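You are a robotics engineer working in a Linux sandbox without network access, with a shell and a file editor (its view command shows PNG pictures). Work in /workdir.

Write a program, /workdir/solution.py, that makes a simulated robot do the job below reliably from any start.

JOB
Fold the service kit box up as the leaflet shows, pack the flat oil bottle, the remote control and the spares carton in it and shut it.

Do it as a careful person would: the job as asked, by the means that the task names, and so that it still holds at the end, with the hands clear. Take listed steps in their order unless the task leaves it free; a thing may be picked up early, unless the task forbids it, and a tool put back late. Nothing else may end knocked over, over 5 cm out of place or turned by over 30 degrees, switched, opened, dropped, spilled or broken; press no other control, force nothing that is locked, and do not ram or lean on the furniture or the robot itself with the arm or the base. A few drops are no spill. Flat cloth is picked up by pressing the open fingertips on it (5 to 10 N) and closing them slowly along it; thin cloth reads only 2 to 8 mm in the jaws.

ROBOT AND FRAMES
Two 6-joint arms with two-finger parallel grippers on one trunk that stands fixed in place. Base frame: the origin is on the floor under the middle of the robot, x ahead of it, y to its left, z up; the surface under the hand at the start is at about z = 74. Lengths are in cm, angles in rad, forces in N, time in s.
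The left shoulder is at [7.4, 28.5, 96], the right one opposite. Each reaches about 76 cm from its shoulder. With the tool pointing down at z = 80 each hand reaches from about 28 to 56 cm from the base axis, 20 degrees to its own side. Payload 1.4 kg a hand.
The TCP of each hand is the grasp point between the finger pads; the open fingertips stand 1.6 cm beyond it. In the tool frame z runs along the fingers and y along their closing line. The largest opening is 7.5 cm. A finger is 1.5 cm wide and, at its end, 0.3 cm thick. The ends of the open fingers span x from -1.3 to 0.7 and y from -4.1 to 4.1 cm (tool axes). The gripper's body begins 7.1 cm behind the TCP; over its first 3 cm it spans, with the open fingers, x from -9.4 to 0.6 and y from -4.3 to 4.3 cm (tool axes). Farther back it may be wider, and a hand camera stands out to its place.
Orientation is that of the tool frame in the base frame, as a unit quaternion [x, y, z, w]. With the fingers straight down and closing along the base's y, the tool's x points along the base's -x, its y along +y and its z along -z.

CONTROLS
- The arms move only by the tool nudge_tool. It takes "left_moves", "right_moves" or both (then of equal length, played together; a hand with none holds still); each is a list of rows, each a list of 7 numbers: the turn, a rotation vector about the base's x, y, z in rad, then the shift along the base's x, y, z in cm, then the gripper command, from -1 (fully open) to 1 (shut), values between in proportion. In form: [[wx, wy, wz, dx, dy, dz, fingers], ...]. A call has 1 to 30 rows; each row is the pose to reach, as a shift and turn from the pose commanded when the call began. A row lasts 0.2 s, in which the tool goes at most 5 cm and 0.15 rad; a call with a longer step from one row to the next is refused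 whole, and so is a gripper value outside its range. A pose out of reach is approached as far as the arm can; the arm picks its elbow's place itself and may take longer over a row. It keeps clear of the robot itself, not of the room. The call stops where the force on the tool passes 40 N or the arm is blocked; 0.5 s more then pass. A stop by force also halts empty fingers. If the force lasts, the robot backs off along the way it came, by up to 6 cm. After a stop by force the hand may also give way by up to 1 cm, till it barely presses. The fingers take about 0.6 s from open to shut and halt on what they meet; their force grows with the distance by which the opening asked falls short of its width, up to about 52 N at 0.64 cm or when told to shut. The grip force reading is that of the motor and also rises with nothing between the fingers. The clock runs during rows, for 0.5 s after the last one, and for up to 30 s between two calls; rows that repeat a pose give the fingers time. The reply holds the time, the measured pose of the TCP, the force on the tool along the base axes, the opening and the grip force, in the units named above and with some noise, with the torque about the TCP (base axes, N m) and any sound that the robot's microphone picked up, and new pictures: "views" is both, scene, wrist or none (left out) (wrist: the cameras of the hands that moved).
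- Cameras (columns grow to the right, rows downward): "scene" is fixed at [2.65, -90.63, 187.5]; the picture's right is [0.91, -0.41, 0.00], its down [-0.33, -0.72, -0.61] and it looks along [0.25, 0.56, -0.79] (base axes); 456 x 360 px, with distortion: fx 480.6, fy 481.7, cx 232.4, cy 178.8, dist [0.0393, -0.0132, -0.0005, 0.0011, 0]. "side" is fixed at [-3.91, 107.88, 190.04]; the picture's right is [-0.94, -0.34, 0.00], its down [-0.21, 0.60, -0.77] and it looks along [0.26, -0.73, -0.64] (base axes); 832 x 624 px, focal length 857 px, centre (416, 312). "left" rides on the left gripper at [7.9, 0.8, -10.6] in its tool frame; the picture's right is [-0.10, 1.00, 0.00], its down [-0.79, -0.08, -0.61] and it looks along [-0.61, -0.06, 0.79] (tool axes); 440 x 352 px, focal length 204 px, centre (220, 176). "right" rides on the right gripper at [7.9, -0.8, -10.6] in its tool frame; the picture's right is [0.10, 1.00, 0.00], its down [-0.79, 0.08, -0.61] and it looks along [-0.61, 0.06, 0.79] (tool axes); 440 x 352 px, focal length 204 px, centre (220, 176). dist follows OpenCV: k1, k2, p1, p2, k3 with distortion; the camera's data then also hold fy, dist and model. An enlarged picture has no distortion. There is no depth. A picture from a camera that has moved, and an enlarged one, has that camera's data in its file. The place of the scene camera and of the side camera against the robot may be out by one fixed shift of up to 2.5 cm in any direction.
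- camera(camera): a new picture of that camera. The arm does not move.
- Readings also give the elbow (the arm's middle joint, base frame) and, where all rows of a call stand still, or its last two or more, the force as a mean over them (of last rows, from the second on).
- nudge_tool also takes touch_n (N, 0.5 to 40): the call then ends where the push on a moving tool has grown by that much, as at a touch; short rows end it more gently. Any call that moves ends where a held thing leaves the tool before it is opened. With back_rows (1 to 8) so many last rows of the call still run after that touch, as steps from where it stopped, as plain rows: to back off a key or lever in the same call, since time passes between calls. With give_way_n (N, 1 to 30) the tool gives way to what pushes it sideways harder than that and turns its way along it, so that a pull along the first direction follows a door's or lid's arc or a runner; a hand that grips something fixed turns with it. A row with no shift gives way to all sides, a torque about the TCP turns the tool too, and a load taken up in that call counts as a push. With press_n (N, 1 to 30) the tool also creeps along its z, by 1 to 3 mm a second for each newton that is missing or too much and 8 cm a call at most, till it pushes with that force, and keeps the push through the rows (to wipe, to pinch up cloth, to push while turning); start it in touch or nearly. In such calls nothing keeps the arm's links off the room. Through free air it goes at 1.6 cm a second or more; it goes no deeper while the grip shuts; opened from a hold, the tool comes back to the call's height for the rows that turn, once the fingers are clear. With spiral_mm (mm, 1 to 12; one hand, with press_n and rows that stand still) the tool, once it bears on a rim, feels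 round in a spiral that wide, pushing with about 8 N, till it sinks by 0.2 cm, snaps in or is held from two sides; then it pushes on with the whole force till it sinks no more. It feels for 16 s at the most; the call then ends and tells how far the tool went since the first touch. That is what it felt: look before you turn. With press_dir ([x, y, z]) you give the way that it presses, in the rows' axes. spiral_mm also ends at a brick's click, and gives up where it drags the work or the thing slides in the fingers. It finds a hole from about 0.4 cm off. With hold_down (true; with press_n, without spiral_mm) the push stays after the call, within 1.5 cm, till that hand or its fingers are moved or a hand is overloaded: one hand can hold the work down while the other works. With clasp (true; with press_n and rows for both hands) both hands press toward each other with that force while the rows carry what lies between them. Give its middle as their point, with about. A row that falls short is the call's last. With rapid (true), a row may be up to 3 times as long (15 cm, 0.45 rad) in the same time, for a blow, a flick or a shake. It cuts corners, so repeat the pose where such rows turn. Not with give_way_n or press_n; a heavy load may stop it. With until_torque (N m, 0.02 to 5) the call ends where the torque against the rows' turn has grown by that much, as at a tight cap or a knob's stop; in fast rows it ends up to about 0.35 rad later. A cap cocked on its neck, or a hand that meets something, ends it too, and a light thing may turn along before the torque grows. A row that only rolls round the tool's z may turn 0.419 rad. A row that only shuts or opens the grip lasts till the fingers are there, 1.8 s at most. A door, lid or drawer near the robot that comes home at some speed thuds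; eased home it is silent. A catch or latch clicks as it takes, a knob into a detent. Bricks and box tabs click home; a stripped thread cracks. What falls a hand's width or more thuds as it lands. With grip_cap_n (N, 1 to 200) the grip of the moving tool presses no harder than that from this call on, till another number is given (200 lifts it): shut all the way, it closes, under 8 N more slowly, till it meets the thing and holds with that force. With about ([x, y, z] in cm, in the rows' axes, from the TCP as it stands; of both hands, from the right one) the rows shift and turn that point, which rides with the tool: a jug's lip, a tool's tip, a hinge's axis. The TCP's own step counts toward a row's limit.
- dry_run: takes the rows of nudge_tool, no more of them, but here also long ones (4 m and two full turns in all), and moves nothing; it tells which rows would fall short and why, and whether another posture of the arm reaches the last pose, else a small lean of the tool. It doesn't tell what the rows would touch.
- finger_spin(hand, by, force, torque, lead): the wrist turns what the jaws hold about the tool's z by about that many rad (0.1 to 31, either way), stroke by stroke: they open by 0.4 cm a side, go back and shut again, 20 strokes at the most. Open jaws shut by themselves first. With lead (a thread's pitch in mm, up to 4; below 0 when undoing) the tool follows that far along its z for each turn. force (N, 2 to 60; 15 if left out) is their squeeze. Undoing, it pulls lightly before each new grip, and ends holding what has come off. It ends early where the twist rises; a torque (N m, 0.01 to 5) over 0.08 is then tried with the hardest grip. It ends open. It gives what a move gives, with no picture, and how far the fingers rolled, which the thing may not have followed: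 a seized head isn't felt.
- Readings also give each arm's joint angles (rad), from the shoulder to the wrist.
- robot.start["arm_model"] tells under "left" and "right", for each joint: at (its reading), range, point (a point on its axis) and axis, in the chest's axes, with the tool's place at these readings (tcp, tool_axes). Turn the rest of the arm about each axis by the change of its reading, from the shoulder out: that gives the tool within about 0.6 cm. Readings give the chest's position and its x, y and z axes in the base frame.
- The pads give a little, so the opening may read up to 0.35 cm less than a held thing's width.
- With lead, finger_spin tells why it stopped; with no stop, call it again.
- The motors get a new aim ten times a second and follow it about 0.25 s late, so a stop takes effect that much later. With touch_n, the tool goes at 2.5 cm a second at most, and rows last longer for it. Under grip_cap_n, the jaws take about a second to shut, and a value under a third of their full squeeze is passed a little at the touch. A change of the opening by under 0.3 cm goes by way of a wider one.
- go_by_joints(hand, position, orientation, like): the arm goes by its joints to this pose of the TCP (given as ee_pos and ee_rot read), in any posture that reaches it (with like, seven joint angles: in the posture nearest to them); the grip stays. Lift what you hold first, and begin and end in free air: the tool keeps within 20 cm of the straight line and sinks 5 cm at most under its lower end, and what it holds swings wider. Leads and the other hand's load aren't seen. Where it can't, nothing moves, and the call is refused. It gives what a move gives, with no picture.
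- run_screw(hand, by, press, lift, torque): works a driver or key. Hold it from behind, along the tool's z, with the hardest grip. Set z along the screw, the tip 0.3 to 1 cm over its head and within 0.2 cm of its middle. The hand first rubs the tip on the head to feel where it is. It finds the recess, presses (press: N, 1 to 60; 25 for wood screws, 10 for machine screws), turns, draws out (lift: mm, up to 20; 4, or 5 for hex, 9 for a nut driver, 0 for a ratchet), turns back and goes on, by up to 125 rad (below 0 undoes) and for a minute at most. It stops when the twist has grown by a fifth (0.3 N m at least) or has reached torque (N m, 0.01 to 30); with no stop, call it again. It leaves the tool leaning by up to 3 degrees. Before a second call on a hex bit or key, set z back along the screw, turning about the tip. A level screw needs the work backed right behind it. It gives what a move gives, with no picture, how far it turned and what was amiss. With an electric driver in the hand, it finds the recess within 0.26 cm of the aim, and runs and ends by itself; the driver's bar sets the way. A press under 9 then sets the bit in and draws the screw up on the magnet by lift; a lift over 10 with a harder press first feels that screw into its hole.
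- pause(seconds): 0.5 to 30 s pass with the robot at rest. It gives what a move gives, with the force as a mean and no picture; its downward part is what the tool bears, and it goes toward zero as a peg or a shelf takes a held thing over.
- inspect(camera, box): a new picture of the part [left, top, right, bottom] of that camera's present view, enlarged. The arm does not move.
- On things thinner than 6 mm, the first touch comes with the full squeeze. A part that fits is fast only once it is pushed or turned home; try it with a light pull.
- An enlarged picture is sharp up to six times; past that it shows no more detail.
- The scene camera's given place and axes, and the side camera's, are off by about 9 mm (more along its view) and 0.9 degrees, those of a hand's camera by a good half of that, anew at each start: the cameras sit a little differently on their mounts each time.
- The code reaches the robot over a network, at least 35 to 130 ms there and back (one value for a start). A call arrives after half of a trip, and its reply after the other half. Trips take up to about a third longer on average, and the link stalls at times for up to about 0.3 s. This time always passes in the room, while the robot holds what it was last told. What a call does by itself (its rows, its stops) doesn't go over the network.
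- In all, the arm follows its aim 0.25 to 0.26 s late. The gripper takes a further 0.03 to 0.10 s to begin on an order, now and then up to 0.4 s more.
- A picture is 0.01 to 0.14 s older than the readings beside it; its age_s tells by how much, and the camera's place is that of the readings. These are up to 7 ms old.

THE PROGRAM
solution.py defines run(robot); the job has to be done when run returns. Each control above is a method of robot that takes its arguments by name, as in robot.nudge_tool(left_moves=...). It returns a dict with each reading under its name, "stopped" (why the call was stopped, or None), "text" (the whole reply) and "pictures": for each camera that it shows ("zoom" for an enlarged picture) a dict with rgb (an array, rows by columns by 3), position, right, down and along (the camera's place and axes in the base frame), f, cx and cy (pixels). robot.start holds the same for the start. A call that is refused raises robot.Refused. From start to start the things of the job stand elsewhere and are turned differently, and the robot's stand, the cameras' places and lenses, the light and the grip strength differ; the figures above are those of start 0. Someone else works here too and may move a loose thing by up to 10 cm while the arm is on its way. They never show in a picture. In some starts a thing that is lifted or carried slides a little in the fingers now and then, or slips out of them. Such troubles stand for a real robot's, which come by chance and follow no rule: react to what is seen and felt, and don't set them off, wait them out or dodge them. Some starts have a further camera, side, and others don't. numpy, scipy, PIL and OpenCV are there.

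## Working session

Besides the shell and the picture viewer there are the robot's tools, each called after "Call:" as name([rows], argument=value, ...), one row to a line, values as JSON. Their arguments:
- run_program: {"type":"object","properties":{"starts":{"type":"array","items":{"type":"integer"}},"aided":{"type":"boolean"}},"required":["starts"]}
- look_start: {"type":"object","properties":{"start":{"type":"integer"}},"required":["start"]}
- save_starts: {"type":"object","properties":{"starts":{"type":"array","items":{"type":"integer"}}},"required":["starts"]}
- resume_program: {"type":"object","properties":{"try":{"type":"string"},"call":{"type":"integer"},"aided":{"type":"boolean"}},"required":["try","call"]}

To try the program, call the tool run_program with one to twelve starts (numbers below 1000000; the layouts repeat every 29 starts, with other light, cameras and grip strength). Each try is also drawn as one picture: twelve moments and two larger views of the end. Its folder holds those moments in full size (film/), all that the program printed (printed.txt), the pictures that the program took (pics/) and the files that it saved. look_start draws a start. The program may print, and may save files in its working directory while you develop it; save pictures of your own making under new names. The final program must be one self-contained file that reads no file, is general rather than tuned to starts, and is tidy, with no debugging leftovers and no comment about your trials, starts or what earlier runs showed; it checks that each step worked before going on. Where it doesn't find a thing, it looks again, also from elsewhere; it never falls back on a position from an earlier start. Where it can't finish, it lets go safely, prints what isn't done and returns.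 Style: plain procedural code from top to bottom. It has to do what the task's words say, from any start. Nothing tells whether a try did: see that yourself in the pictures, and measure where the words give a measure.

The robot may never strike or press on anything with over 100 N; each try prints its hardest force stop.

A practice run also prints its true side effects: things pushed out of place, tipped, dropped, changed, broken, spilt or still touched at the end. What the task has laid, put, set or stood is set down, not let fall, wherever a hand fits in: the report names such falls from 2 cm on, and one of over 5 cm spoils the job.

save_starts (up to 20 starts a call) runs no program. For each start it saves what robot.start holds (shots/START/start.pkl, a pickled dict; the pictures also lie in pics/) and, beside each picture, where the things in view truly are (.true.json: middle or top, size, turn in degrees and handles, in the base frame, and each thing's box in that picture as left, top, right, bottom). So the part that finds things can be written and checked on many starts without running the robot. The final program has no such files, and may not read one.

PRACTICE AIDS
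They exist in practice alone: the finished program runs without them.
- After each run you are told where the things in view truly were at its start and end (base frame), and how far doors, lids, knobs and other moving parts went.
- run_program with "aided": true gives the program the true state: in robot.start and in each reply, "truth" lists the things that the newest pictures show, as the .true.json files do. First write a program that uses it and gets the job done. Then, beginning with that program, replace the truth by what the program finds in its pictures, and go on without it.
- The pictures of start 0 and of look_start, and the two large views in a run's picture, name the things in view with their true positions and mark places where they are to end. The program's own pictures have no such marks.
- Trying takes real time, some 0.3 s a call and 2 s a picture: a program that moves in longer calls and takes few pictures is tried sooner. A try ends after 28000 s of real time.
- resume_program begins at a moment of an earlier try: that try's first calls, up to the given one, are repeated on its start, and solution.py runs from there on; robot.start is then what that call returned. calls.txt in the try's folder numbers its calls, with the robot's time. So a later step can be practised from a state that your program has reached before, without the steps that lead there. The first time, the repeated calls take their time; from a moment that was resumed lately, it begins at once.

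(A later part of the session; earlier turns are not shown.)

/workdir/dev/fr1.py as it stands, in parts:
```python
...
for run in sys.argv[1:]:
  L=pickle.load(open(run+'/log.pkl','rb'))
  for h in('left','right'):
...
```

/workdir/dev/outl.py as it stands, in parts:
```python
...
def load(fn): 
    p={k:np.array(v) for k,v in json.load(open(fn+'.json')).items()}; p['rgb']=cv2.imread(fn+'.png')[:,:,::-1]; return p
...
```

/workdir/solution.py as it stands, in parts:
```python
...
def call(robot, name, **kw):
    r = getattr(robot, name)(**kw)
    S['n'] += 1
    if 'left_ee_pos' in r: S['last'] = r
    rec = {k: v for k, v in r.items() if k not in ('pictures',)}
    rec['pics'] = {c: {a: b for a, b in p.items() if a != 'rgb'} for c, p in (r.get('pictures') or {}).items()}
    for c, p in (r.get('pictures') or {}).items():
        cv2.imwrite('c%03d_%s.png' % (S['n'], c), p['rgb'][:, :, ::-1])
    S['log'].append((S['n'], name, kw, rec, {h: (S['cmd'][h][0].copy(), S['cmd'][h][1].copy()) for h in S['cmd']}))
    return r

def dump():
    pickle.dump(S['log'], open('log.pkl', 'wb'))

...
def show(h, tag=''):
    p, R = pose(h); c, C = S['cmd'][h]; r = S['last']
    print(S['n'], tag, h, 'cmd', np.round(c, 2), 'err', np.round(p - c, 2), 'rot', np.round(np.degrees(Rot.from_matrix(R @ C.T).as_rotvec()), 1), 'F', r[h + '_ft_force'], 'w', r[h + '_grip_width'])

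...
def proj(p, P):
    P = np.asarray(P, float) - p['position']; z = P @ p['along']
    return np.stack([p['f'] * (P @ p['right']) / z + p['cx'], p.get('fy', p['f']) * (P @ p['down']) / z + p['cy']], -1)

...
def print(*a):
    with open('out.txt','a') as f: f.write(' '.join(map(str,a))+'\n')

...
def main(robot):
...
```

View /workdir/tmp/a.png

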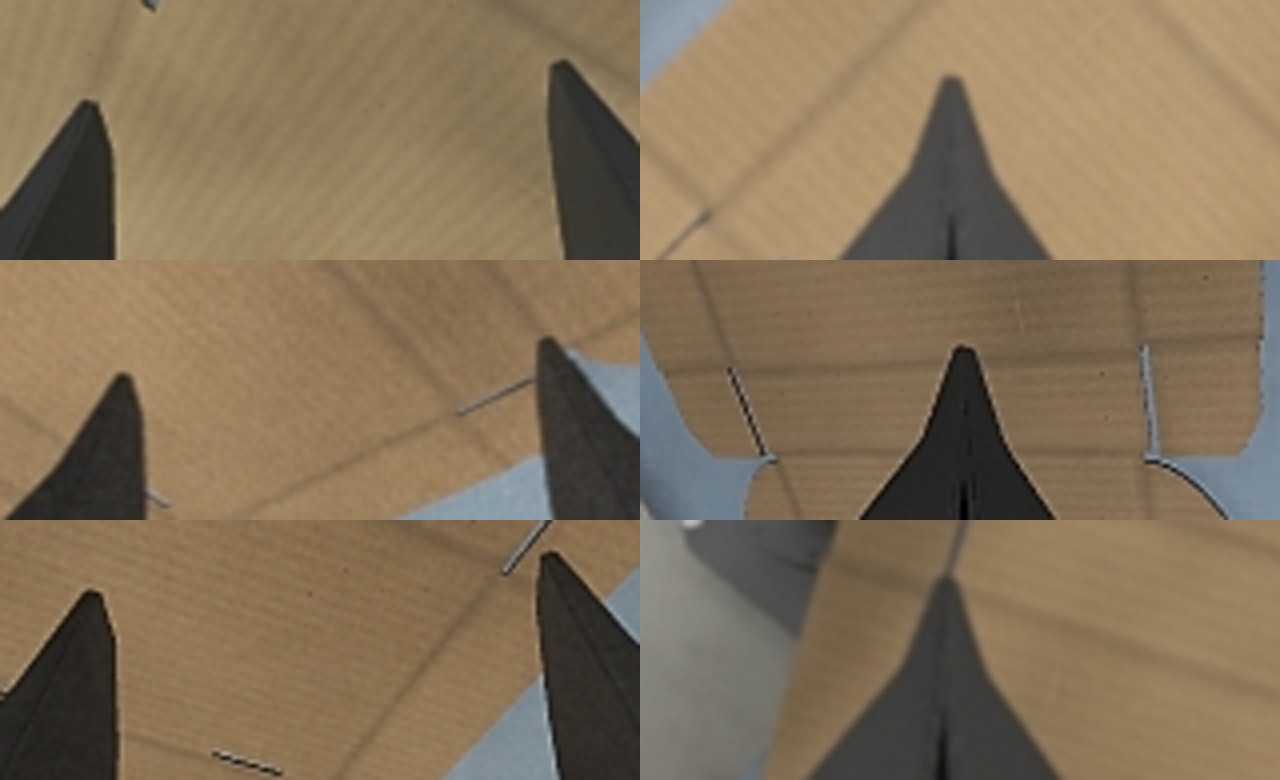

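```bash
cd /workdir; cat > dev/p1_arm.py <<'EOF'
"""Fold the service kit box, pack it and shut it."""
import cv2
import numpy as np
from scipy.ndimage import map_coordinates
from scipy.spatial.transform import Rotation

HANDS = ('left', 'right')
OTHER = {'left': 'right', 'right': 'left'}
X, Y, Z = np.eye(3)

# Everything the program has learnt so far in this run.
S = {}


class Trouble(Exception):
    """A step that could not be finished."""


# ---------------------------------------------------------------- geometry

def vec(*v):
    return np.array(v, float)


def unit(v):
    return np.asarray(v, float) / np.linalg.norm(v)


def turn(axis, angle=1.0):
    """Rotation matrix of the rotation vector axis * angle."""
    return cv2.Rodrigues(np.asarray(axis, float) * angle)[0]


def rotvec(R):
    return Rotation.from_matrix(R).as_rotvec()


def tool_axes(along, closing):
    """Tool orientation from the way the fingers point and their closing line."""
    z = unit(along)
    y = unit(closing - z * np.dot(closing, z))
    return np.column_stack([np.cross(y, z), y, z])


# ---------------------------------------------------------------- the arms

SHOULDER = {'left': vec(6, 30, 96), 'right': vec(6, -30, 96)}
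UPPER, FORE, CRANK, WRIST = 26.4, 25.22, 0.2402, 7.4
HAND = vec(4.45, 0, 16.63)
LOW = vec(-2.58, -1.53, 0.04, -1.53, 0.04, -2.05)
HIGH = vec(2.58, 2.05, 3.05, 1.53, 3.10, 2.05)
FRICTION = vec(4, 13, 9, 6, 6, 6) / 1000     # rad by which a joint trails its command
BACKLASH = 0.0022                            # rad by which a link trails its motor
SAG = vec(0, 2, 4, 3, 2, 0) / 1000           # rad per N m between motor and link
STIFF = vec(80, 80, 80, 10, 10, 10)          # N m per rad
TIP = 1.6
OPEN = 7.5


def chain(hand, q):
    """TCP, tool axes, and a point and the axis of each joint."""
    R1 = turn(Z, q[0])
    p2 = SHOULDER[hand] + 2 * R1[:, 0]
    lean = lambda a: R1[:, 0] * np.sin(a) + Z * np.cos(a)
    p3 = p2 + UPPER * lean(q[1])
    p4 = p3 + FORE * lean(q[1] + q[2] - CRANK)
    R4 = R1 @ turn(Y, q[1] + q[2] + q[3])
    p5 = p4 + WRIST * R4[:, 2]
    R = R4 @ turn(X, q[4] - np.pi / 2) @ turn(Z, q[5])
    return (p5 + R @ HAND, R, np.array([SHOULDER[hand], p2, p3, p4, p5, p5]),
            np.array([Z, R1[:, 1], R1[:, 1], R1[:, 1], R4[:, 0], R[:, 2]]))


def solve_arm(hand, p, R):
    """Joint angles for a tool pose, and the room left to the limits (below 0: out of reach)."""
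    w = p - R @ HAND - SHOULDER[hand]
    q1 = np.arctan2(w[1], w[0])
    L = turn(Z, -q1) @ R
    pitch = np.arctan2(L[0, 2], L[2, 2]) % (2 * np.pi)
    M = turn(Y, -pitch) @ L
    r, z = np.hypot(w[0], w[1]) - 2 - WRIST * np.sin(pitch), w[2] - WRIST * np.cos(pitch)
    c = (r * r + z * z - UPPER ** 2 - FORE ** 2) / (2 * UPPER * FORE)
    bend = np.arccos(np.clip(c, -1, 1))
    q2 = np.arctan2(r, z) - np.arctan2(FORE * np.sin(bend), UPPER + FORE * np.cos(bend))
    q = vec(q1, q2, bend + CRANK, pitch - q2 - bend - CRANK,
            np.arctan2(-M[1, 2], M[2, 2]) + np.pi / 2, np.arctan2(-M[0, 1], M[0, 0]))
    return q, min((q - LOW).min(), (HIGH - q).min(), 2 * (0.98 - c))


def read_joints(hand, reply):
    """The six joint readings, both arms in the right arm's senses of turn."""
    q = np.array(reply[hand + '_joint angles'], float)[[0, 1, 3, 4, 5, 6]]
    return q if hand == 'right' else q * vec(-1, 1, 1, 1, -1, -1) + vec(0, 0, 0, 0, np.pi, 0)


def torques(hand, q, force):
    """Joint torques (N m) of a force on the fingertips."""
    p, R, at, axes = chain(hand, q)
    return (np.cross(p + TIP * R[:, 2] - at, force) * axes).sum(1) / 100


def weight_torques(hand, q):
    p, R, at, axes = chain(hand, q)
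    links = [(1, (at[1] + at[2]) / 2, 14.4), (2, (at[2] + at[3]) / 2, 9.6), (3, (at[3] + at[4]) / 2, 4.6),
             (4, at[4], 3.9), (5, at[4] + 6.5 * R[:, 2], 6.9)]
    return sum((np.cross(c - at, -n * Z) * axes).sum(1) * (np.arange(6) <= j) for j, c, n in links) / 100


def link_shift(hand, q, sense, force):
    """How far the links stand from their motors' readings, apart from the fixed offsets."""
    return SAG * (weight_torques(hand, q) - torques(hand, q, force)) - BACKLASH * sense


def link_angles(hand):
    """Present joint readings with sag and backlash, but without the fixed offsets."""
    q = read_joints(hand, S['reply'])
    return q + link_shift(hand, q, S['sense'][hand], S['goal'][hand]['f'])


def hand_pose(hand):
    """Best knowledge of where the point between the fingertips is, and of the tool's axes."""
    p, R = chain(hand, link_angles(hand) + S['est'][hand][:6])[:2]
    return p + TIP * R[:, 2], R


def call(name, **args):
    reply = getattr(S['robot'], name)(**args)
    if 'left_joint angles' in reply:
        S['reply'] = reply
    return reply


def start_arms(robot):
    S.update(robot=robot, reply=robot.start, cmd={}, goal={}, sense={}, trim={}, want={})
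    for hand in HANDS:
        S['sense'][hand], S['trim'][hand] = np.zeros(6), np.zeros(6)
        S['goal'][hand] = {'f': np.zeros(3), 'w': OPEN}
        resume_from_readings(hand)


def resume_from_readings(hand):
    reply = S['reply']
    S['cmd'][hand] = vec(*reply[hand + '_ee_pos']), Rotation.from_quat(reply[hand + '_ee_rot']).as_matrix()
    S['want'][hand] = read_joints(hand, reply)
    S['trim'][hand] = np.zeros(6)
    S['goal'][hand]['f'] = np.zeros(3)
    S['goal'][hand]['p'], S['goal'][hand]['R'] = hand_pose(hand)


def motor_angles(hand, goal, sense):
    """Joint readings at which the fingertips are truly at the goal."""
    q, room = solve_arm(hand, goal['p'] - TIP * goal['R'][:, 2], goal['R'])
    q = q - S['est'][hand][:6]
    return q - link_shift(hand, q, sense, goal['f']), room


def blend(a, b, share):
    out = {k: a[k] + share * (b[k] - a[k]) for k in 'pfw'}
    out['R'] = turn(rotvec(b['R'] @ a['R'].T), share) @ a['R']
    return out


def move(step=2.0, still=1, views=None, **args):
    """Lead one or both hands through goals: dicts of the fingertips' place p, the tool's axes R,
    the opening w and the force f to push with. What a goal leaves out stays as it was."""
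    ways = {h: args.pop(h) for h in HANDS if h in args}
    ways = {h: w if isinstance(w, list) else [w] for h, w in ways.items()}
    goals = {h: [S['goal'][h]] for h in ways}
    for i in range(max(map(len, ways.values()))):
        legs = {h: (goals[h][-1], {**goals[h][-1], **(w[i] if i < len(w) else {})}) for h, w in ways.items()}
        n = max(max(np.linalg.norm(b['p'] - a['p']) / step, np.linalg.norm(rotvec(b['R'] @ a['R'].T)) / 0.11,
                    np.linalg.norm(b['f'] - a['f']) / 4, abs(b['w'] - a['w']) / 2.5) for a, b in legs.values())
        n = max(1, int(np.ceil(n - 1e-6)))
        for h, (a, b) in legs.items():
            goals[h] += [blend(a, b, (k + 1) / n) for k in range(n)]
    rows = {h: [] for h in ways}
    for h in ways:
        sense, before = S['sense'][h], motor_angles(h, goals[h][0], 0)[0]
        for goal in goals[h][1:] + goals[h][-1:] * still:
            q, room = motor_angles(h, goal, 0)
            if room < -0.02:
                raise Trouble('the %s hand cannot reach %s' % (h, np.round(goal['p'], 1)))
            sense, before = np.clip(sense + (q - before) / 0.003, -1, 1), q
            q = q + BACKLASH * sense
            aim = q + FRICTION * sense + torques(h, q, goal['f']) / STIFF + S['trim'][h]
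            rows[h].append((goal, sense, q, chain(h, np.clip(aim, LOW + vec(0, 0, 0.3, 0, 0, 0), HIGH))[:2]))
    return play(rows, views, args)


def play(rows, views, args):
    """Send the rows in calls of 30, with rows put in where a step would be too long."""
    last = {h: S['cmd'][h] for h in rows}
    fine = {h: [] for h in rows}
    for row in zip(*rows.values()):
        row = dict(zip(rows, row))
        steps = {h: (r[3][0] - last[h][0], rotvec(r[3][1] @ last[h][1].T)) for h, r in row.items()}
        n = 1 + int(max(max(np.linalg.norm(d) / 4.9, np.linalg.norm(w) / 0.147) for d, w in steps.values()))
        for h, (d, w) in steps.items():
            fine[h] += [row[h][:3] + ((last[h][0] + d * k / n, turn(w, k / n) @ last[h][1]),) for k in range(1, n + 1)]
            last[h] = row[h][3]
    total = len(next(iter(fine.values())))
    for first in range(0, total, 30):
        more = {'views': views} if views and first + 30 >= total else {}
        for h in fine:
            p0, R0 = S['cmd'][h]
            part = fine[h][first:first + 30]
            more[h + '_moves'] = [[*rotvec(R @ R0.T).tolist(), *(p - p0).tolist(),
                                   float(np.clip(1 - 2 * goal['w'] / OPEN, -1, 1))] for goal, _, _, (p, R) in part]
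            S['goal'][h], S['sense'][h], S['want'][h], S['cmd'][h] = part[-1]
        reply = call('nudge_tool', **args, **more)
        if reply['stopped']:
            for h in fine:
                resume_from_readings(h)
            break
    return reply


def miss(hand):
    """From the goal to where the fingertips are."""
    return hand_pose(hand)[0] - S['goal'][hand]['p']


def settle(*hands, within=0.12, views=None):
    """In free air: correct the command until the fingertips are at their goal."""
    for _ in range(3):
        off = [h for h in hands if np.linalg.norm(miss(h)) > within]
        if not off:
            break
        for h in off:
            short = S['want'][h] - read_joints(h, S['reply'])
            sense = np.where(np.abs(short) > 0.002, np.sign(short), S['sense'][h])
            S['trim'][h] = np.clip(S['trim'][h] + 0.7 * short * (sense * S['sense'][h] > 0.5), -0.03, 0.03)
            S['sense'][h] = sense
        move(**{h: {} for h in off})
EOF
cat > dev/p2_see.py <<'EOF'


# ---------------------------------------------------------------- the box

CARD = 0.3
# name: parent, a point of the crease, its axis, outline (cm, on the flat blank; y towards the lid)
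PANELS = {
    'base': (None, None, None, [(-10.15, -8.15), (10.15, -8.15), (10.15, 8.15), (-10.15, 8.15)]),
    'front': ('base', (0, -8.15), -X, [(-10.35, -8.15), (-10.35, -12.97), (10.35, -12.97), (10.35, -8.15)]),
    'top': ('front', (0, -12.97), -X, [(-9.9, -12.97), (-9.9, -13.66), (9.9, -13.66), (9.9, -12.97)]),
    'inner': ('top', (0, -13.66), -X, [(-9.9, -13.66), (-9.7, -18.3), (-7.4, -18.3), (-7.25, -18.6), (-4.1, -18.6),
                                       (-3.95, -18.3), (3.95, -18.3), (4.1, -18.6), (7.25, -18.6), (7.4, -18.3),
                                       (9.7, -18.3), (9.9, -13.66)]),
    'back': ('base', (0, 8.15), X, [(10.2, 8.15), (10.2, 12.95), (-10.2, 12.95), (-10.2, 8.15)]),
    'lid': ('back', (0, 12.95), X, [(9.75, 12.95), (9.75, 28.27), (-9.75, 28.27), (-9.75, 12.95)]),
    'flap': ('lid', (0, 28.27), X, [(9.2, 28.27), (8.05, 32.19), (-8.05, 32.19), (-9.2, 28.27)]),
}
for side, sign in (('+', 1), ('-', -1)):
    for name, parent, point, axis, outline in (
            ('side', 'base', (10.15, 0), -sign * Y, [(10.15, -7.85), (14.97, -7.85), (14.97, 7.85), (10.15, 7.85)]),
            ('ear', 'side' + side, (0, -7.82), -X,
             [(10.55, -7.82), (10.55, -13.8), (13.85, -13.8), (14.85, -12.1), (14.85, -7.82)]),
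            ('rear', 'side' + side, (0, 7.82), X,
             [(14.85, 7.82), (14.85, 11.6), (13.85, 13.35), (10.55, 13.35), (10.55, 7.82)]),
            ('wing', 'lid', (9.7, 0), -sign * Y,
             [(9.7, 13.5), (10.8, 13.7), (12, 14.8), (13, 16.4), (13.75, 18), (13.75, 26), (9.7, 27.6)])):
        PANELS[name + side] = (parent, (sign * point[0], point[1]), axis, [(sign * x, y) for x, y in outline[::sign]])
CREASES = list(PANELS)[1:]


def cut_edges():
    """Points on the cut edges of each panel, with the outward direction there."""
    outlines = {n: np.float32(p[3]) for n, p in PANELS.items()}
    found = []
    for name, outline in outlines.items():
        for a, b in zip(outline, np.roll(outline, -1, 0)):
            length = np.linalg.norm(b - a)
            out = vec(b[1] - a[1], a[0] - b[0]) / length
            for share in np.linspace(0.12, 0.88, int(length * 1.6)) if length > 1.5 else []:
                p = a + share * (b - a)
                if all(cv2.pointPolygonTest(o, tuple(p + 0.6 * out), False) < 0 for o in outlines.values()):
                    found.append((list(PANELS).index(name), *p, 0, *out, 0))
    found = np.array(found)
    return found[:, 0].astype(int), found[:, 1:4], found[:, 4:]


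EDGE_PANEL, EDGE_POINT, EDGE_OUT = cut_edges()


def box_frame(est=None):
    """Middle of the base's underside, and the box's axes."""
    box = (est or S['est'])['box']
    return vec(box[0], box[1], (est or S['est'])['table'][0]), turn(Z, box[2])


def on_box(x, y, z=0.0):
    origin, axes = box_frame()
    return origin + axes @ vec(x, y, z)


def box_dir(x, y, z=0.0):
    return box_frame()[1] @ vec(x, y, z)


def panel_frames(est):
    """For each panel the rotation and shift from the flat blank to the base frame."""
    origin, axes = box_frame(est)
    frames = {'base': (axes, origin + Z * CARD / 2)}
    for name in CREASES:
        parent, point, axis, _ = PANELS[name]
        R, t = frames[parent]
        fold = turn(axis, est[name][0])
        frames[name] = R @ fold, t + R @ (vec(*point, 0) - fold @ vec(*point, 0))
    return frames


# ---------------------------------------------------------------- seeing

FINGERTIP = vec(0.2, 3.9, TIP)
# How far each unknown may be out before any picture is taken.
ARM_DOUBT = vec(0.012, 0.02, 0.025, 0.04, 0.04, 0.04, 0.5, 0.25, 0.5, 0.007, 0.007, 0.005)
PLAY = vec(1, 1.5, 2, 2.5, 2, 2.5) / 1000


def picture_axes(pic):
    return np.column_stack([pic['right'], pic['down'], pic['along']])


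def take_view(camera, pic):
    """A picture with what is needed to place its camera."""
    view = {'camera': camera, 'rgb': pic['rgb'], 'f': vec(pic['f'], pic.get('fy', pic['f'])),
            'centre': vec(pic['cx'], pic['cy']) - 0.5, 'at': vec(*pic['position']), 'axes': picture_axes(pic)}
    if pic.get('dist') is not None and np.any(pic['dist']):
        K = np.array([[view['f'][0], 0, view['centre'][0]], [0, view['f'][1], view['centre'][1]], [0, 0, 1]])
        view['rgb'] = cv2.undistort(np.ascontiguousarray(pic['rgb']), K, np.array(pic['dist'], float))
    if camera in HANDS:
        view['q'] = link_angles(camera)
        view['opening'] = S['reply'][camera + '_grip_width']
    return view


def look(camera):
    return take_view(camera, call('camera', camera=camera)['pictures'][camera])


def mount(hand, est):
    at, axes = S['mount'][hand]
    return at + est[hand][6:9], turn(est[hand][9:]) @ axes


def camera_pose(view, est, play=0):
    camera = view['camera']
    if camera not in HANDS:
        return view['at'] + est[camera][:3], turn(est[camera][3:]) @ view['axes']
    p, R = chain(camera, view['q'] + est[camera][:6] + play)[:2]
    at, axes = mount(camera, est)
    return p + R @ at, R @ axes


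def project(view, pose, points):
    local = (points - pose[0]) @ pose[1]
    return view['f'] * local[..., :2] / np.maximum(local[..., 2:], 0.5) + view['centre']


def sample(image, pixels, **args):
    return map_coordinates(image, [pixels[..., 1], pixels[..., 0]], order=1, **args)


def start_estimates(start):
    S['est'] = {'box': np.zeros(3), 'table': vec(74), 'scene': np.zeros(6), 'side': np.zeros(6),
                'left': np.zeros(12), 'right': np.zeros(12), **{name: np.zeros(1) for name in CREASES}}
    S['mount'] = {}
    for hand in HANDS:
        R = Rotation.from_quat(start[hand + '_ee_rot']).as_matrix()
        pic = start['pictures'][hand]
        S['mount'][hand] = R.T @ (vec(*pic['position']) - start[hand + '_ee_pos']), R.T @ picture_axes(pic)


def edge_points(est):
    """The cut edges' points on the card's inner face, a step outward and a step along, in the base frame."""
    frames = list(panel_frames(est).values())
    R, t = np.array([f[0] for f in frames])[EDGE_PANEL], np.array([f[1] for f in frames])[EDGE_PANEL]
    place = lambda v: np.einsum('nij,nj->ni', R, v)
    return place(EDGE_POINT + Z * CARD / 2) + t, place(EDGE_OUT), place(np.cross(Z, EDGE_OUT))


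def match_edges(view, est, play, reach):
    """For each edge point, the place nearby where card gives way to something else."""
    if 'warm' not in view:
        rgb = view['rgb'].astype(np.float32)
        view['warm'] = cv2.GaussianBlur(rgb[..., 0] - rgb[..., 2], (0, 0), 0.6)
        grey = rgb.mean(2)
        dark = (grey < 0.55 * np.median(grey[view['warm'] >= np.percentile(view['warm'], 90)])).astype(np.uint8)
        view['hidden'] = cv2.dilate(cv2.erode(dark, None, iterations=3), None, iterations=6).astype(np.float32)
    pose = camera_pose(view, est, play)
    points, out, along = edge_points(est)
    at = project(view, pose, points)
    d = project(view, pose, points + 0.1 * along) - at
    normal = np.c_[-d[:, 1], d[:, 0]] / (np.linalg.norm(d, axis=1)[:, None] + 1e-9)
    normal *= np.sign(((project(view, pose, points + 0.1 * out) - at) * normal).sum(1))[:, None]
    line = at[:, None] + normal[:, None] * np.arange(-reach - 1, reach + 1.01, 0.25)[:, None]
    warm = sample(view['warm'], line, mode='nearest')
    drop = (warm[:, :-8] - warm[:, 8:]) * (sample(view['hidden'], line, cval=1)[:, 4:-4] < 0.01)
    best, strength = drop.argmax(1), drop.max(1)
    good = (strength > max(0.35 * np.percentile(strength, 92), 6)) & (best > 0) & (best < drop.shape[1] - 1)
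    return np.flatnonzero(good), line[good, best[good] + 4], normal[good]


def adjust(views, doubt, reaches, prior=None, extra=None, play_doubt=PLAY):
    """Fit the unknowns named in doubt (name: standard deviations) to the edges seen in the views.
    Returns the new estimates, and for each view the number of edge points that agree."""
    prior = prior or S['est']
    names = list(doubt)
    scale = np.concatenate([doubt[n] for n in names] + [play_doubt] * len(views))
    cuts = np.cumsum([len(doubt[n]) for n in names])

    def unpack(x):
        parts = np.split(x * scale, cuts)
        return {**S['est'], **{n: prior[n] + d for n, d in zip(names, parts)}}, parts[-1].reshape(-1, 6)

    def errors(x, only=None):
        est, play = unpack(x)
        points = edge_points(est)[0]
        out = [((project(v, camera_pose(v, est, play[i]), points[m[0]]) - m[1]) * m[2]).sum(1)
               if only in (None, i) else now[i] for i, (v, m) in enumerate(zip(views, matches))]
        return out + [extra(est) if extra else np.zeros(0)]

    x = np.concatenate([S['est'][n] - prior[n] for n in names] + [np.zeros(6 * len(views))]) / scale
    for reach in reaches:
        est, play = unpack(x)
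        matches = [match_edges(v, est, play[i], reach) for i, v in enumerate(views)]
        now = errors(x)
        e = np.concatenate(now)
        J = np.column_stack([np.concatenate(errors(x + 1e-3 * d, (k - cuts[-1]) // 6 if k >= cuts[-1] else None)) - e
                             for k, d in enumerate(np.eye(len(x)))]) / 1e-3
        noise, edge, dx = max(0.5, reach / 5), np.arange(len(e)) < len(e) - len(now[-1]), np.zeros(len(x))
        for _ in range(6):
            weight = np.where(edge, 0.2 / (noise ** 2 + (e + J @ dx) ** 2), 1)
            dx = -np.linalg.solve(J.T @ (J * weight[:, None]) + np.eye(len(x)), J.T @ (weight * e) + x)
        x = x + dx
    return unpack(x)[0], [int((np.abs(e) < 1).sum()) for e in errors(x)[:-1]]


def find_fingertips(hand, views):
    """Pixels of the two open fingertips, from pictures with different things behind them."""
    grey = np.median([v['rgb'].astype(np.float32).mean(2) for v in views], 0)
    at, axes = S['mount'][hand]
    found = []
    for sign in (-1, 1):
        u, v = np.int32(project(views[0], (at, axes), FINGERTIP * vec(1, sign, 1)))
        patch = cv2.resize(grey[v - 16:v + 24, u - 20:u + 20], None, fx=5, fy=5, interpolation=cv2.INTER_CUBIC)
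        dark = (patch < (np.percentile(patch[-40:], 15) + np.median(patch[:60])) / 2).astype(np.uint8)
        labels = cv2.connectedComponents(cv2.morphologyEx(dark, cv2.MORPH_OPEN, np.ones((7, 7))))[1]
        rows, cols = np.nonzero(labels == np.bincount(labels[-1][labels[-1] > 0], minlength=2).argmax())
        top = rows.min()
        found.append(vec(u - 20 + (cols[rows < top + 8].mean() - 2) / 5, v - 16 + (top - 2.5) / 5))
    return np.array(found)


def calibrate(views):
    """Joint offsets, camera mounts and the blank's place from pictures of the flat blank."""
    start = dict(S['est'])
    tips = {h: find_fingertips(h, [v for v in views if v['camera'] == h]) for h in HANDS}
    lens = {v['camera']: v for v in views}

    def tip_errors(est):
        both = np.array([FINGERTIP * vec(1, -1, 1), FINGERTIP])
        return np.concatenate([(project(lens[h], mount(h, est), both) - tips[h]).ravel() / 0.4 for h in HANDS])

    doubt = {'box': vec(2, 2, 0.05), 'table': vec(0.3), 'left': ARM_DOUBT, 'right': ARM_DOUBT}
    S['est'], agree = adjust(views, doubt, (28, 22, 16, 12, 8, 5, 3, 2), start, tip_errors)
    S['tips'] = tips
    return agree
EOF
cat > dev/d0.py <<'EOF'

# ======== development harness
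import pickle, time, traceback, base64
LOG = []
_call = call
def call(name, **args):
    r = _call(name, **args)
    S['n'] = S.get('n', 0) + 1
    rec = {k: v for k, v in r.items() if k not in ('pictures', 'text')}
    rec['pics'] = {c: {a: b for a, b in p.items() if a != 'rgb'} for c, p in (r.get('pictures') or {}).items()}
    for c, p in (r.get('pictures') or {}).items():
        cv2.imwrite('c%03d_%s.png' % (S['n'], c), p['rgb'][:, :, ::-1])
    LOG.append((S['n'], name, args, rec, pickle.dumps({k: v for k, v in S.items() if k not in ('robot', 'reply') and not k.startswith('_')})))
    if r.get('stopped'): say('STOP', r['stopped'])
    snd = [(k, v) for k, v in r.items() if 'sound' in k or 'heard' in k or 'click' in str(k)]
    if snd: say('SOUND', snd)
    return r
def say(*a):
    with open('out.txt', 'a') as f: f.write('[%d] ' % S.get('n', 0) + ' '.join(str(np.round(x, 2)) if isinstance(x, (np.ndarray, float)) else str(x) for x in a) + '\n')
NAMES = {'left side': 'side-', 'right side': 'side+', 'left front ear': 'ear-', 'right front ear': 'ear+', 'left back ear': 'rear-', 'right back ear': 'rear+', 'front wall': 'front', 'wall top': 'top', 'inner wall': 'inner', 'back wall': 'back', 'lid': 'lid', 'lid flap': 'flap', 'left lid wing': 'wing-', 'right lid wing': 'wing+'}
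def things(r):
    out = {}
    for x in r.get('truth') or []:
        n = x['name'].replace('service kit ', '').replace('box ', '')
        out[NAMES.get(n, n)] = x
    return out
def true_box(T):
    b = T['box']; a = np.radians(b['yaw']); num = []
    for n in ('front', 'back'):
        if n in T: num.append((vec(*T[n]['pivot']) - b['centre']) * (1 if n == 'back' else -1))
    for n in ('side+', 'side-'):
        if n in T: num.append(turn(Z, np.pi / 2) @ (vec(*T[n]['pivot']) - b['centre']) * (1 if n == 'side+' else -1))
    if num:
        d = np.sum(num, 0); a2 = np.arctan2(-d[0], d[1]); a += np.clip((a2 - a + np.pi) % (2 * np.pi) - np.pi, -.009, .009)
    return vec(*b['centre'][:2], a)
def hinges(r):
    T = things(r)
    return ' '.join('%s=%.0f' % (n, T[n]['now']) for n in CREASES if n in T and abs(T[n]['now']) > 0.5) + (' box %s yaw %s tilt %s' % (T['box']['centre'], T['box']['yaw'], T['box']['tilt']) if 'box' in T else '')
def show(h, tag=''):
    r = S['reply']; o, A = box_frame()
    say(tag, h, 'goal', A.T @ (S['goal'][h]['p'] - o), 'miss', A.T @ miss(h), 'F', A.T @ vec(*r[h + '_ft_force']), 'w', r[h + '_grip_width'], hinges(r))
def zoom(cam='side', P=None, rad=16):
    p = S['cams'][cam]; P = on_box(0, 0, 3) if P is None else P
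    L = (P - p['position']) @ picture_axes(p); u, v = p['f'] * L[:2] / L[2] + [p['cx'], p['cy']]; s = p['f'] * rad / L[2]
    H, W = (624, 832) if cam == 'side' else (360, 456)
    return call('inspect', camera=cam, box=[int(max(0, u - s * 1.3)), int(max(0, v - s)), int(min(W, u + s * 1.3)), int(min(H, v + s))])
def peek(tag='', cam='side', P=None, rad=16):
    r = zoom(cam, P, rad); say(tag, 'peek', hinges(r)); return things(r)
def run(robot):
    np.set_printoptions(suppress=True, linewidth=200)
    try:
        if RESUME:
            S.update(pickle.loads(base64.b64decode(RESUME))); S['robot'] = robot; S['reply'] = robot.start
        else:
            pickle.dump({k: v for k, v in robot.start.items()}, open('start.pkl', 'wb'))
            S['cams'] = {c: {a: b for a, b in p.items() if a != 'rgb'} for c, p in robot.start['pictures'].items()}
        main(robot)
    except Exception:
        say(traceback.format_exc())
    finally:
        pickle.dump(LOG, open('log.pkl', 'wb'))
EOF
cat > dev/build.py <<'EOF'
"""build.py exp.py [run_dir call]  -> solution.py"""
import sys,glob,pickle,base64
src=''.join(open(f).read() for f in sorted(glob.glob('/workdir/dev/p[0-9]_*.py')))+open('/workdir/dev/d0.py').read()
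res='None'
if len(sys.argv)>2:
    L=pickle.load(open(sys.argv[2]+'/log.pkl','rb')); n=int(sys.argv[3])
    res=repr(base64.b64encode([l for l in L if l[0]==n][0][4]).decode())
src+='\nRESUME = '+res+'\n'+open(sys.argv[1]).read()
compile(src,'solution.py','exec')
open('/workdir/solution.py','w').write(src)
EOF
cat > dev/t_cal.py <<'EOF'
import sys,glob,pickle,time
exec(''.join(open(f).read() for f in sorted(glob.glob('/workdir/dev/p[0-9]_*.py')))+open('/workdir/dev/d0.py').read())
np.set_printoptions(suppress=True,linewidth=200,precision=2)
for run_ in sys.argv[1:]:
    L=pickle.load(open(run_+'/log.pkl','rb')); st=pickle.load(open('shots/%s/start.pkl'%run_.split('start')[1],'rb')); T=things(pickle.load(open(run_+'/start.pkl','rb')))
    start_estimates(st); S['est']['box']=true_box(T)+[1,-1,.02]; S['sense']={};S['goal']={h:{'f':np.zeros(3)} for h in HANDS}
    views=[]
    for n,name,kw,r,cmd in L:
        for h,p in r['pics'].items():
            S['reply']=r; S['sense'][h]=np.tanh((solve_arm(h,*cmd[h])[0]-read_joints(h,r))/.003)
            if r[h+'_grip_width']>7 : views.append(take_view(h,{**p,'rgb':cv2.imread(f'{run_}/c{n:03d}_{h}.png')[:,:,::-1]}))
    e0=dict(S['est'])
    for sel in (views[::3],views[1::3],views):
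        S['est']=dict(e0); t=time.time(); ag=calibrate(sel); e=S['est']
        print(len(sel),ag[:12],round(time.time()-t,1),'box',e['box']-true_box(T),'table',e['table'])
        for h in HANDS: print('  ',h,np.degrees(e[h][:6]),e[h][6:9],np.degrees(e[h][9:]),S['tips'][h].ravel())
EOF
python3 dev/t_cal.py runs/006_start7 runs/006_start9 runs/006_start27
```

```text
11 [154, 137, 126, 108, 35, 85, 147, 104, 93, 132, 131] 1.4 box [0.83 0.49 0.02] table [73.88]
   left [ 1.94 -0.19 -1.47  0.88  0.88 -1.47] [-0.55  0.08  0.75] [0.09 0.11 0.15] [161.66 159.7  280.02 149.5 ]
   right [ 0.51 -2.45  0.86 -3.73  0.31 -0.86] [-0.17  0.08 -0.06] [-0.46  0.25 -0.01] [160.77 149.5  272.24 158.3 ]
11 [79, 89, 178, 91, 84, 102, 114, 145, 149, 108, 122] 1.3 box [0.58 0.65 0.03] table [74.03]
   left [ 1.91 -1.37 -0.06  0.34  0.62 -2.24] [-0.58  0.06  0.62] [ 0.02  0.61 -0.07] [161.65 159.7  279.91 149.7 ]
   right [ 0.79 -2.59  0.84 -3.23 -0.03 -1.67] [-0.18  0.15 -0.06] [-0.2   0.19  0.13] [160.66 149.1  272.19 158.1 ]
32 [149, 75, 88, 139, 89, 48, 114, 177, 100, 119, 95, 145] 3.8 box [0.55 0.93 0.03] table [74.31]
   left [ 2.28 -1.77 -0.02  0.86  0.93 -1.88] [-0.48  0.05  0.59] [-0.04  0.39  0.02] [161.64 159.7  279.99 149.5 ]
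   right [ 1.17 -2.7   0.45 -3.03  0.12 -1.14] [-0.12  0.13 -0.13] [-0.31  0.21  0.06] [160.7  149.3  272.21 158.1 ]
11 [158, 176, 79, 152, 144, 136, 100, 134, 45, 130, 103] 1.4 box [ 0.5  -0.22 -0.01] table [73.98]
   left [-0.74 -1.49 -0.82 -1.23 -2.11  2.01] [ 0.4  -0.29 -0.41] [-0.06  0.67  0.18] [170.1  162.7  276.53 153.7 ]
   right [-0.07 -1.37 -0.83 -0.65  1.47 -0.61] [ 0.24 -0.05 -0.46] [ 0.38  0.23 -0.33] [166.09 150.9  273.14 161.3 ]
11 [160, 145, 162, 108, 68, 86, 119, 154, 146, 114, 59] 1.4 box [ 0.11 -0.14 -0.01] table [74.41]
   left [-0.98 -2.23 -0.43 -0.92 -1.88  1.79] [ 0.52 -0.28 -0.51] [-0.02  0.51  0.19] [170.18 162.7  276.49 153.9 ]
   right [ 0.3  -1.61 -1.35  0.53  1.37 -0.3 ] [ 0.32 -0.02 -0.42] [ 0.48 -0.13 -0.26] [166.14 150.9  273.14 161.1 ]
32 [157, 155, 65, 176, 145, 135, 79, 161, 185, 151, 104, 76] 3.5 box [ 0.1  -0.19 -0.  ] table [74.33]
   left [-1.07 -2.12 -0.37 -1.11 -2.15  1.43] [ 0.51 -0.25 -0.57] [0.06 0.78 0.29] [170.18 162.7  276.53 153.7 ]
   right [ 0.14 -1.87 -0.78  0.16  1.4  -0.48] [ 0.31 -0.07 -0.48] [ 0.34  0.16 -0.34] [166.19 150.9  273.17 161.3 ]
11 [126, 80, 64, 56, 57, 44, 90, 103, 91, 60, 83] 1.1 box [-0.41  0.3   0.01] table [73.79]
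   left [-1.36 -2.53  1.38 -1.73 -3.52  1.4 ] [-0.68 -0.32 -0.03] [-0.64  0.16 -0.25] [162.49 151.9  277.18 142.3 ]
   right [-0.4  -0.57 -0.62  0.37 -0.24 -2.31] [-0.34  0.31 -0.25] [ 0.11 -0.26 -0.04] [159.54 144.1  270.76 153.5 ]
11 [64, 65, 80, 150, 93, 120, 73, 98, 113, 77, 115] 1.1 box [-0.71  0.36  0.01] table [73.94]
   left [-0.73 -1.93  0.23 -0.31 -3.01  1.54] [-0.67 -0.29  0.05] [-0.54  0.01 -0.21] [162.6  152.1  277.13 142.5 ]
   right [-0.03 -1.72  0.37  0.07 -0.39 -1.93] [-0.51  0.31 -0.26] [ 0.11  0.32 -0.  ] [159.51 144.1  270.84 153.5 ]
32 [122, 66, 60, 61, 67, 63, 45, 77, 66, 55, 147, 104] 3.3 box [-0.63  0.36  0.  ] table [74.04]
   left [-0.97 -2.14  0.35 -0.47 -3.29  1.77] [-0.64 -0.28 -0.06] [-0.51  0.17 -0.21] [162.52 152.1  277.15 142.5 ]
   right [-0.07 -1.59  0.17 -0.05 -0.36 -1.51] [-0.4   0.31 -0.35] [ 0.12  0.22 -0.13] [159.45 144.1  270.79 153.5 ]
```

```bash
cd /workdir; sed -i 's/FINGERTIP = vec(0.2, 3.9, TIP)/FINGERTIP = vec(0.47, 3.9, 1.57)/' dev/p2_see.py; sed -i 's/SAG = vec(0, 2, 4, 3, 2, 0)/SAG = vec(0, 0.5, 2, 3, 2, 0)/' dev/p1_arm.py
cat > dev/p3_setup.py <<'EOF'


# ---------------------------------------------------------------- getting about

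def by_joints(hand, goal, via=5):
    """Goals along the joint-space line from the present goal."""
    ends = [solve_arm(hand, g['p'] - TIP * g['R'][:, 2], g['R'])[0] for g in (S['goal'][hand], {**S['goal'][hand], **goal})]
    way = []
    for share in np.linspace(0, 1, via + 1)[1:]:
        p, R = chain(hand, ends[0] + share * (ends[1] - ends[0]))[:2]
        way.append({**goal, 'p': p + TIP * R[:, 2], 'R': R})
    return way


def outward(hand, p):
    """Level direction from the shoulder to a point."""
    return unit((p - SHOULDER[hand]) * vec(1, 1, 0))


def natural(hand, p, lean=0.0, roll=0.0, swing=0.0):
    """Fingers down at p, leaning away from the shoulder and to its left, rolled about their axis."""
    out = outward(hand, p)
    left = np.cross(Z, out)
    return turn(left, -lean) @ turn(out, swing) @ tool_axes(-Z, left) @ turn(Z, roll)


def rest(hand):
    p = SHOULDER[hand] + vec(24, 2 if hand == 'left' else -2, -2)
    return {'p': p, 'R': natural(hand, p), 'f': np.zeros(3)}


def room(hand, goal):
    return solve_arm(hand, goal['p'] - TIP * goal['R'][:, 2], goal['R'])[1]


def viewpoint(hand, target, roll, swing, height):
    """A goal from which the hand's camera has the target a little above the fingertips in its picture."""
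    best = None
    for lean in np.arange(-0.3, 0.71, 0.1):
        p = target + height * Z
        for _ in range(3):
            R = natural(hand, p, lean, roll, swing)
            eye, sight = R @ vec(7.9, 0, -12.2), R @ vec(-0.45, 0, 0.89)
            p = target + sight * (height + eye[2]) / sight[2] - eye
        goal = {'p': p, 'R': R, 'w': OPEN}
        score = min(room(hand, goal), 0.2) * 5 - abs(lean) * 0.3
        if best is None or score > best[0]:
            best = score, goal
    return best[1]


def survey():
    """Both hands look at the flat blank from several postures."""
    views = []
    for hand in HANDS:
        move(step=4, **{OTHER[hand]: by_joints(OTHER[hand], rest(OTHER[hand]))})
        for roll, swing, height, y in ((0, 0, 18, 7), (1.2, 0.25, 11, 2), (0.2, -0.35, 9, 10), (-1.2, -0.1, 14, 7), (-0.4, 0.35, 9, 0)):
            goal = viewpoint(hand, on_box(0, y), roll, swing, height)
            if room(hand, goal) > 0.03:
                reply = move(step=4, views='wrist', **{hand: by_joints(hand, goal)})
                views.append(take_view(hand, reply['pictures'][hand]))
    agree = calibrate(views)
    for hand in HANDS:
        S['goal'][hand]['p'], S['goal'][hand]['R'] = hand_pose(hand)
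    return agree
EOF
cat > dev/e3.py <<'EOF'
def main(robot):
    start_estimates(robot.start); start_arms(robot)
    S['est']['box']=true_box(things(robot.start))
    ag=survey(); e=S['est']
    say(ag, e['box']-true_box(things(robot.start)), e['table'])
    for h in HANDS: say(h,np.degrees(e[h][:6]),e[h][6:9],np.degrees(e[h][9:]))
    move(step=4,right=by_joints('right',rest('right')))
    p=on_box(1,5,3); R=tool_axes(unit(-Z+0.35*box_dir(0,-1)), box_dir(1,0))
    move(step=4,left=by_joints('left',dict(p=p+6*Z,R=R,w=6.5))); move(left=dict(p=p)); show('left'); settle('left'); show('left')
    for z in (1.5,1,.6,.3,0,-.5,-1,-2,-3):
        r=move(left=dict(p=on_box(1,5,z)),still=2); show('left'); say(S['want']['left']-read_joints('left',r), r.get('left_mean force'))
    say('pic'); look('left'); peek()
    for z in (-2,-1):
        r=move(left=dict(p=on_box(1,5,z)),still=2); show('left')
    r=move(left=dict(p=on_box(1,5,.3),f=-8*Z),still=2); show('left')
    R=tool_axes(box_dir(.6,0,-1), box_dir(0,1)); R=tool_axes(box_dir(.75,0.1,-1), box_dir(-1,0))
    if room('right',dict(p=on_box(-16,-3,0),R=R))<0: R=R@turn(Z,np.pi)
    move(step=4,right=by_joints('right',dict(p=on_box(-16.5,-3,8),R=R,w=0))); move(right=dict(p=on_box(-16.5,-3,1))); settle('right'); show('right')
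    move(right=dict(p=on_box(-16.2,-3,0),f=-1*Z),views='wrist'); show('right'); peek()
    for x,z in ((-15,0),(-14.3,0),(-13.8,.3),(-13.3,.8),(-12.5,1.3),(-11.5,2),(-10.4,2.8)):
        move(step=.5,right=dict(p=on_box(x,-3,z),f=0*Z)); show('right'); peek()
    for x,z in ((-13,3),(-16,3)):
        move(step=1,right=dict(p=on_box(x,-3,z))); show('right'); peek()
EOF
python3 dev/build.py dev/e3.py
```

```text
(no output)
```

Call:
run_program(starts=[7], aided=true)

```text
start 7: the program ran to its end; ended at 87 s after 55 calls; force stops 0; side effects: kit box is still touched; picture: runs/007_start7/film.png
truly, at the start (base frame, cm): service kit box middle [41.3, -7.9, 74.1], turned -10.0 degrees; flat oil bottle middle [42.3, -39.9, 75.0], turned 101.0 degrees; service kit box inside top [41.3, -7.7, 74.3], turned -10.0 degrees; remote control middle [30.0, -34.9, 74.8], turned -107.0 degrees; spares carton middle [30.3, 27.5, 75.0], turned -177.0 degrees; service kit box left back ear middle [30.9, 4.7, 74.1], turned to 0.0 degrees (shut 90.0, open 0.0); service kit box inner wall middle [38.4, -23.6, 74.1], turned to -0.0 degrees (shut 90.0, open 0.0); service kit box wall top middle [38.9, -21.0, 74.1], turned to -0.0 degrees (shut 90.0, open 0.0); service kit box front wall middle [39.4, -18.3, 74.1], turned to -0.0 degrees (shut 90.0, open 0.0); service kit box left side middle [28.9, -5.6, 74.1], turned to 0.0 degrees (shut 90.0, open 0.0); service kit box left front ear middle [27.0, -16.2, 74.1], turned to -0.0 degrees (shut 90.0, open 0.0); service kit box left lid wing middle [33.7, 14.8, 74.1], turned to 0.0 degrees (shut 90.0, open 0.0); service kit box back wall middle [43.2, 2.5, 74.1], turned to -0.0 degrees (shut 90.0, open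 0.0); service kit box right front ear middle [51.7, -20.7, 74.1], turned to -0.0 degrees (shut 90.0, open 0.0); service kit box lid middle [45.0, 12.4, 74.1], turned to 0.0 degrees (shut 90.0, open 0.0); service kit box right side middle [53.7, -10.1, 74.1], turned to 0.0 degrees (shut 90.0, open 0.0)
truly, at the end (base frame, cm): service kit box middle [41.3, -7.9, 74.1], turned -10.0 degrees; flat oil bottle middle [42.3, -39.9, 75.0], turned 101.0 degrees; service kit box inside top [41.4, -7.7, 74.3], turned -10.0 degrees; remote control middle [30.0, -34.9, 74.8], turned -107.0 degrees; spares carton middle [30.3, 27.5, 75.0], turned -177.0 degrees; service kit box back wall middle [43.2, 2.5, 74.1], turned to 0.0 degrees (shut 90.0, open 0.0); service kit box left side middle [29.0, -5.6, 74.2], turned to 0.0 degrees (shut 90.0, open 0.0); service kit box right back ear middle [55.6, 0.2, 74.2], turned to 0.0 degrees (shut 90.0, open 0.0); service kit box left front ear middle [27.0, -16.2, 74.2], turned to -0.0 degrees (shut 90.0, open 0.0); service kit box right side middle [53.7, -10.2, 74.2], turned to 0.0 degrees (shut 90.0, open 0.0); service kit box left back ear middle [30.9, 4.7, 74.2], turned to 0.0 degrees (shut 90.0, open 0.0); service kit box lid middle [45.1, 12.4, 74.2], turned to -0.0 degrees (shut 90.0, open 0.0); service kit box front wall middle [39.4, -18.3, 74.2], turned to -0.0 degrees (shut 90.0, open 0.0); service kit box right lid wing middle [56.5, 10.6, 74.2], turned to 0.0 degrees (shut 90.0, open 0.0); service kit box wall top middle [38.9, -21.0, 74.2], turned to -0.0 degrees (shut 90.0, open 0.0); service kit box left lid wing middle [33.8, 14.8, 74.2], turned to -0.0 degrees (shut 90.0, open 0.0)
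truly, parts that move: service kit box left back ear turns from 90 (shut) to 0 (open) degrees: 0 at the start, 0 to 0 on the way, 0 at the end; service kit box inner wall turns from 90 (shut) to 0 (open) degrees: -0 at the start, -0 to -0 on the way, -0 at the end; service kit box wall top turns from 90 (shut) to 0 (open) degrees: -0 at the start, -0 to -0 on the way, -0 at the end; service kit box front wall turns from 90 (shut) to 0 (open) degrees: -0 at the start, -0 to -0 on the way, -0 at the end; service kit box left side turns from 90 (shut) to 0 (open) degrees: 0 at the start, 0 to 0 on the way, 0 at the end; service kit box left front ear turns from 90 (shut) to 0 (open) degrees: -0 at the start, -0 to -0 on the way, -0 at the end; service kit box left lid wing turns from 90 (shut) to 0 (open) degrees: 0 at the start, 0 to 0 on the way, -0 at the end; service kit box back wall turns from 90 (shut) to 0 (open) degrees: -0 at the start, -0 to -0 on the way, 0 at the end
```

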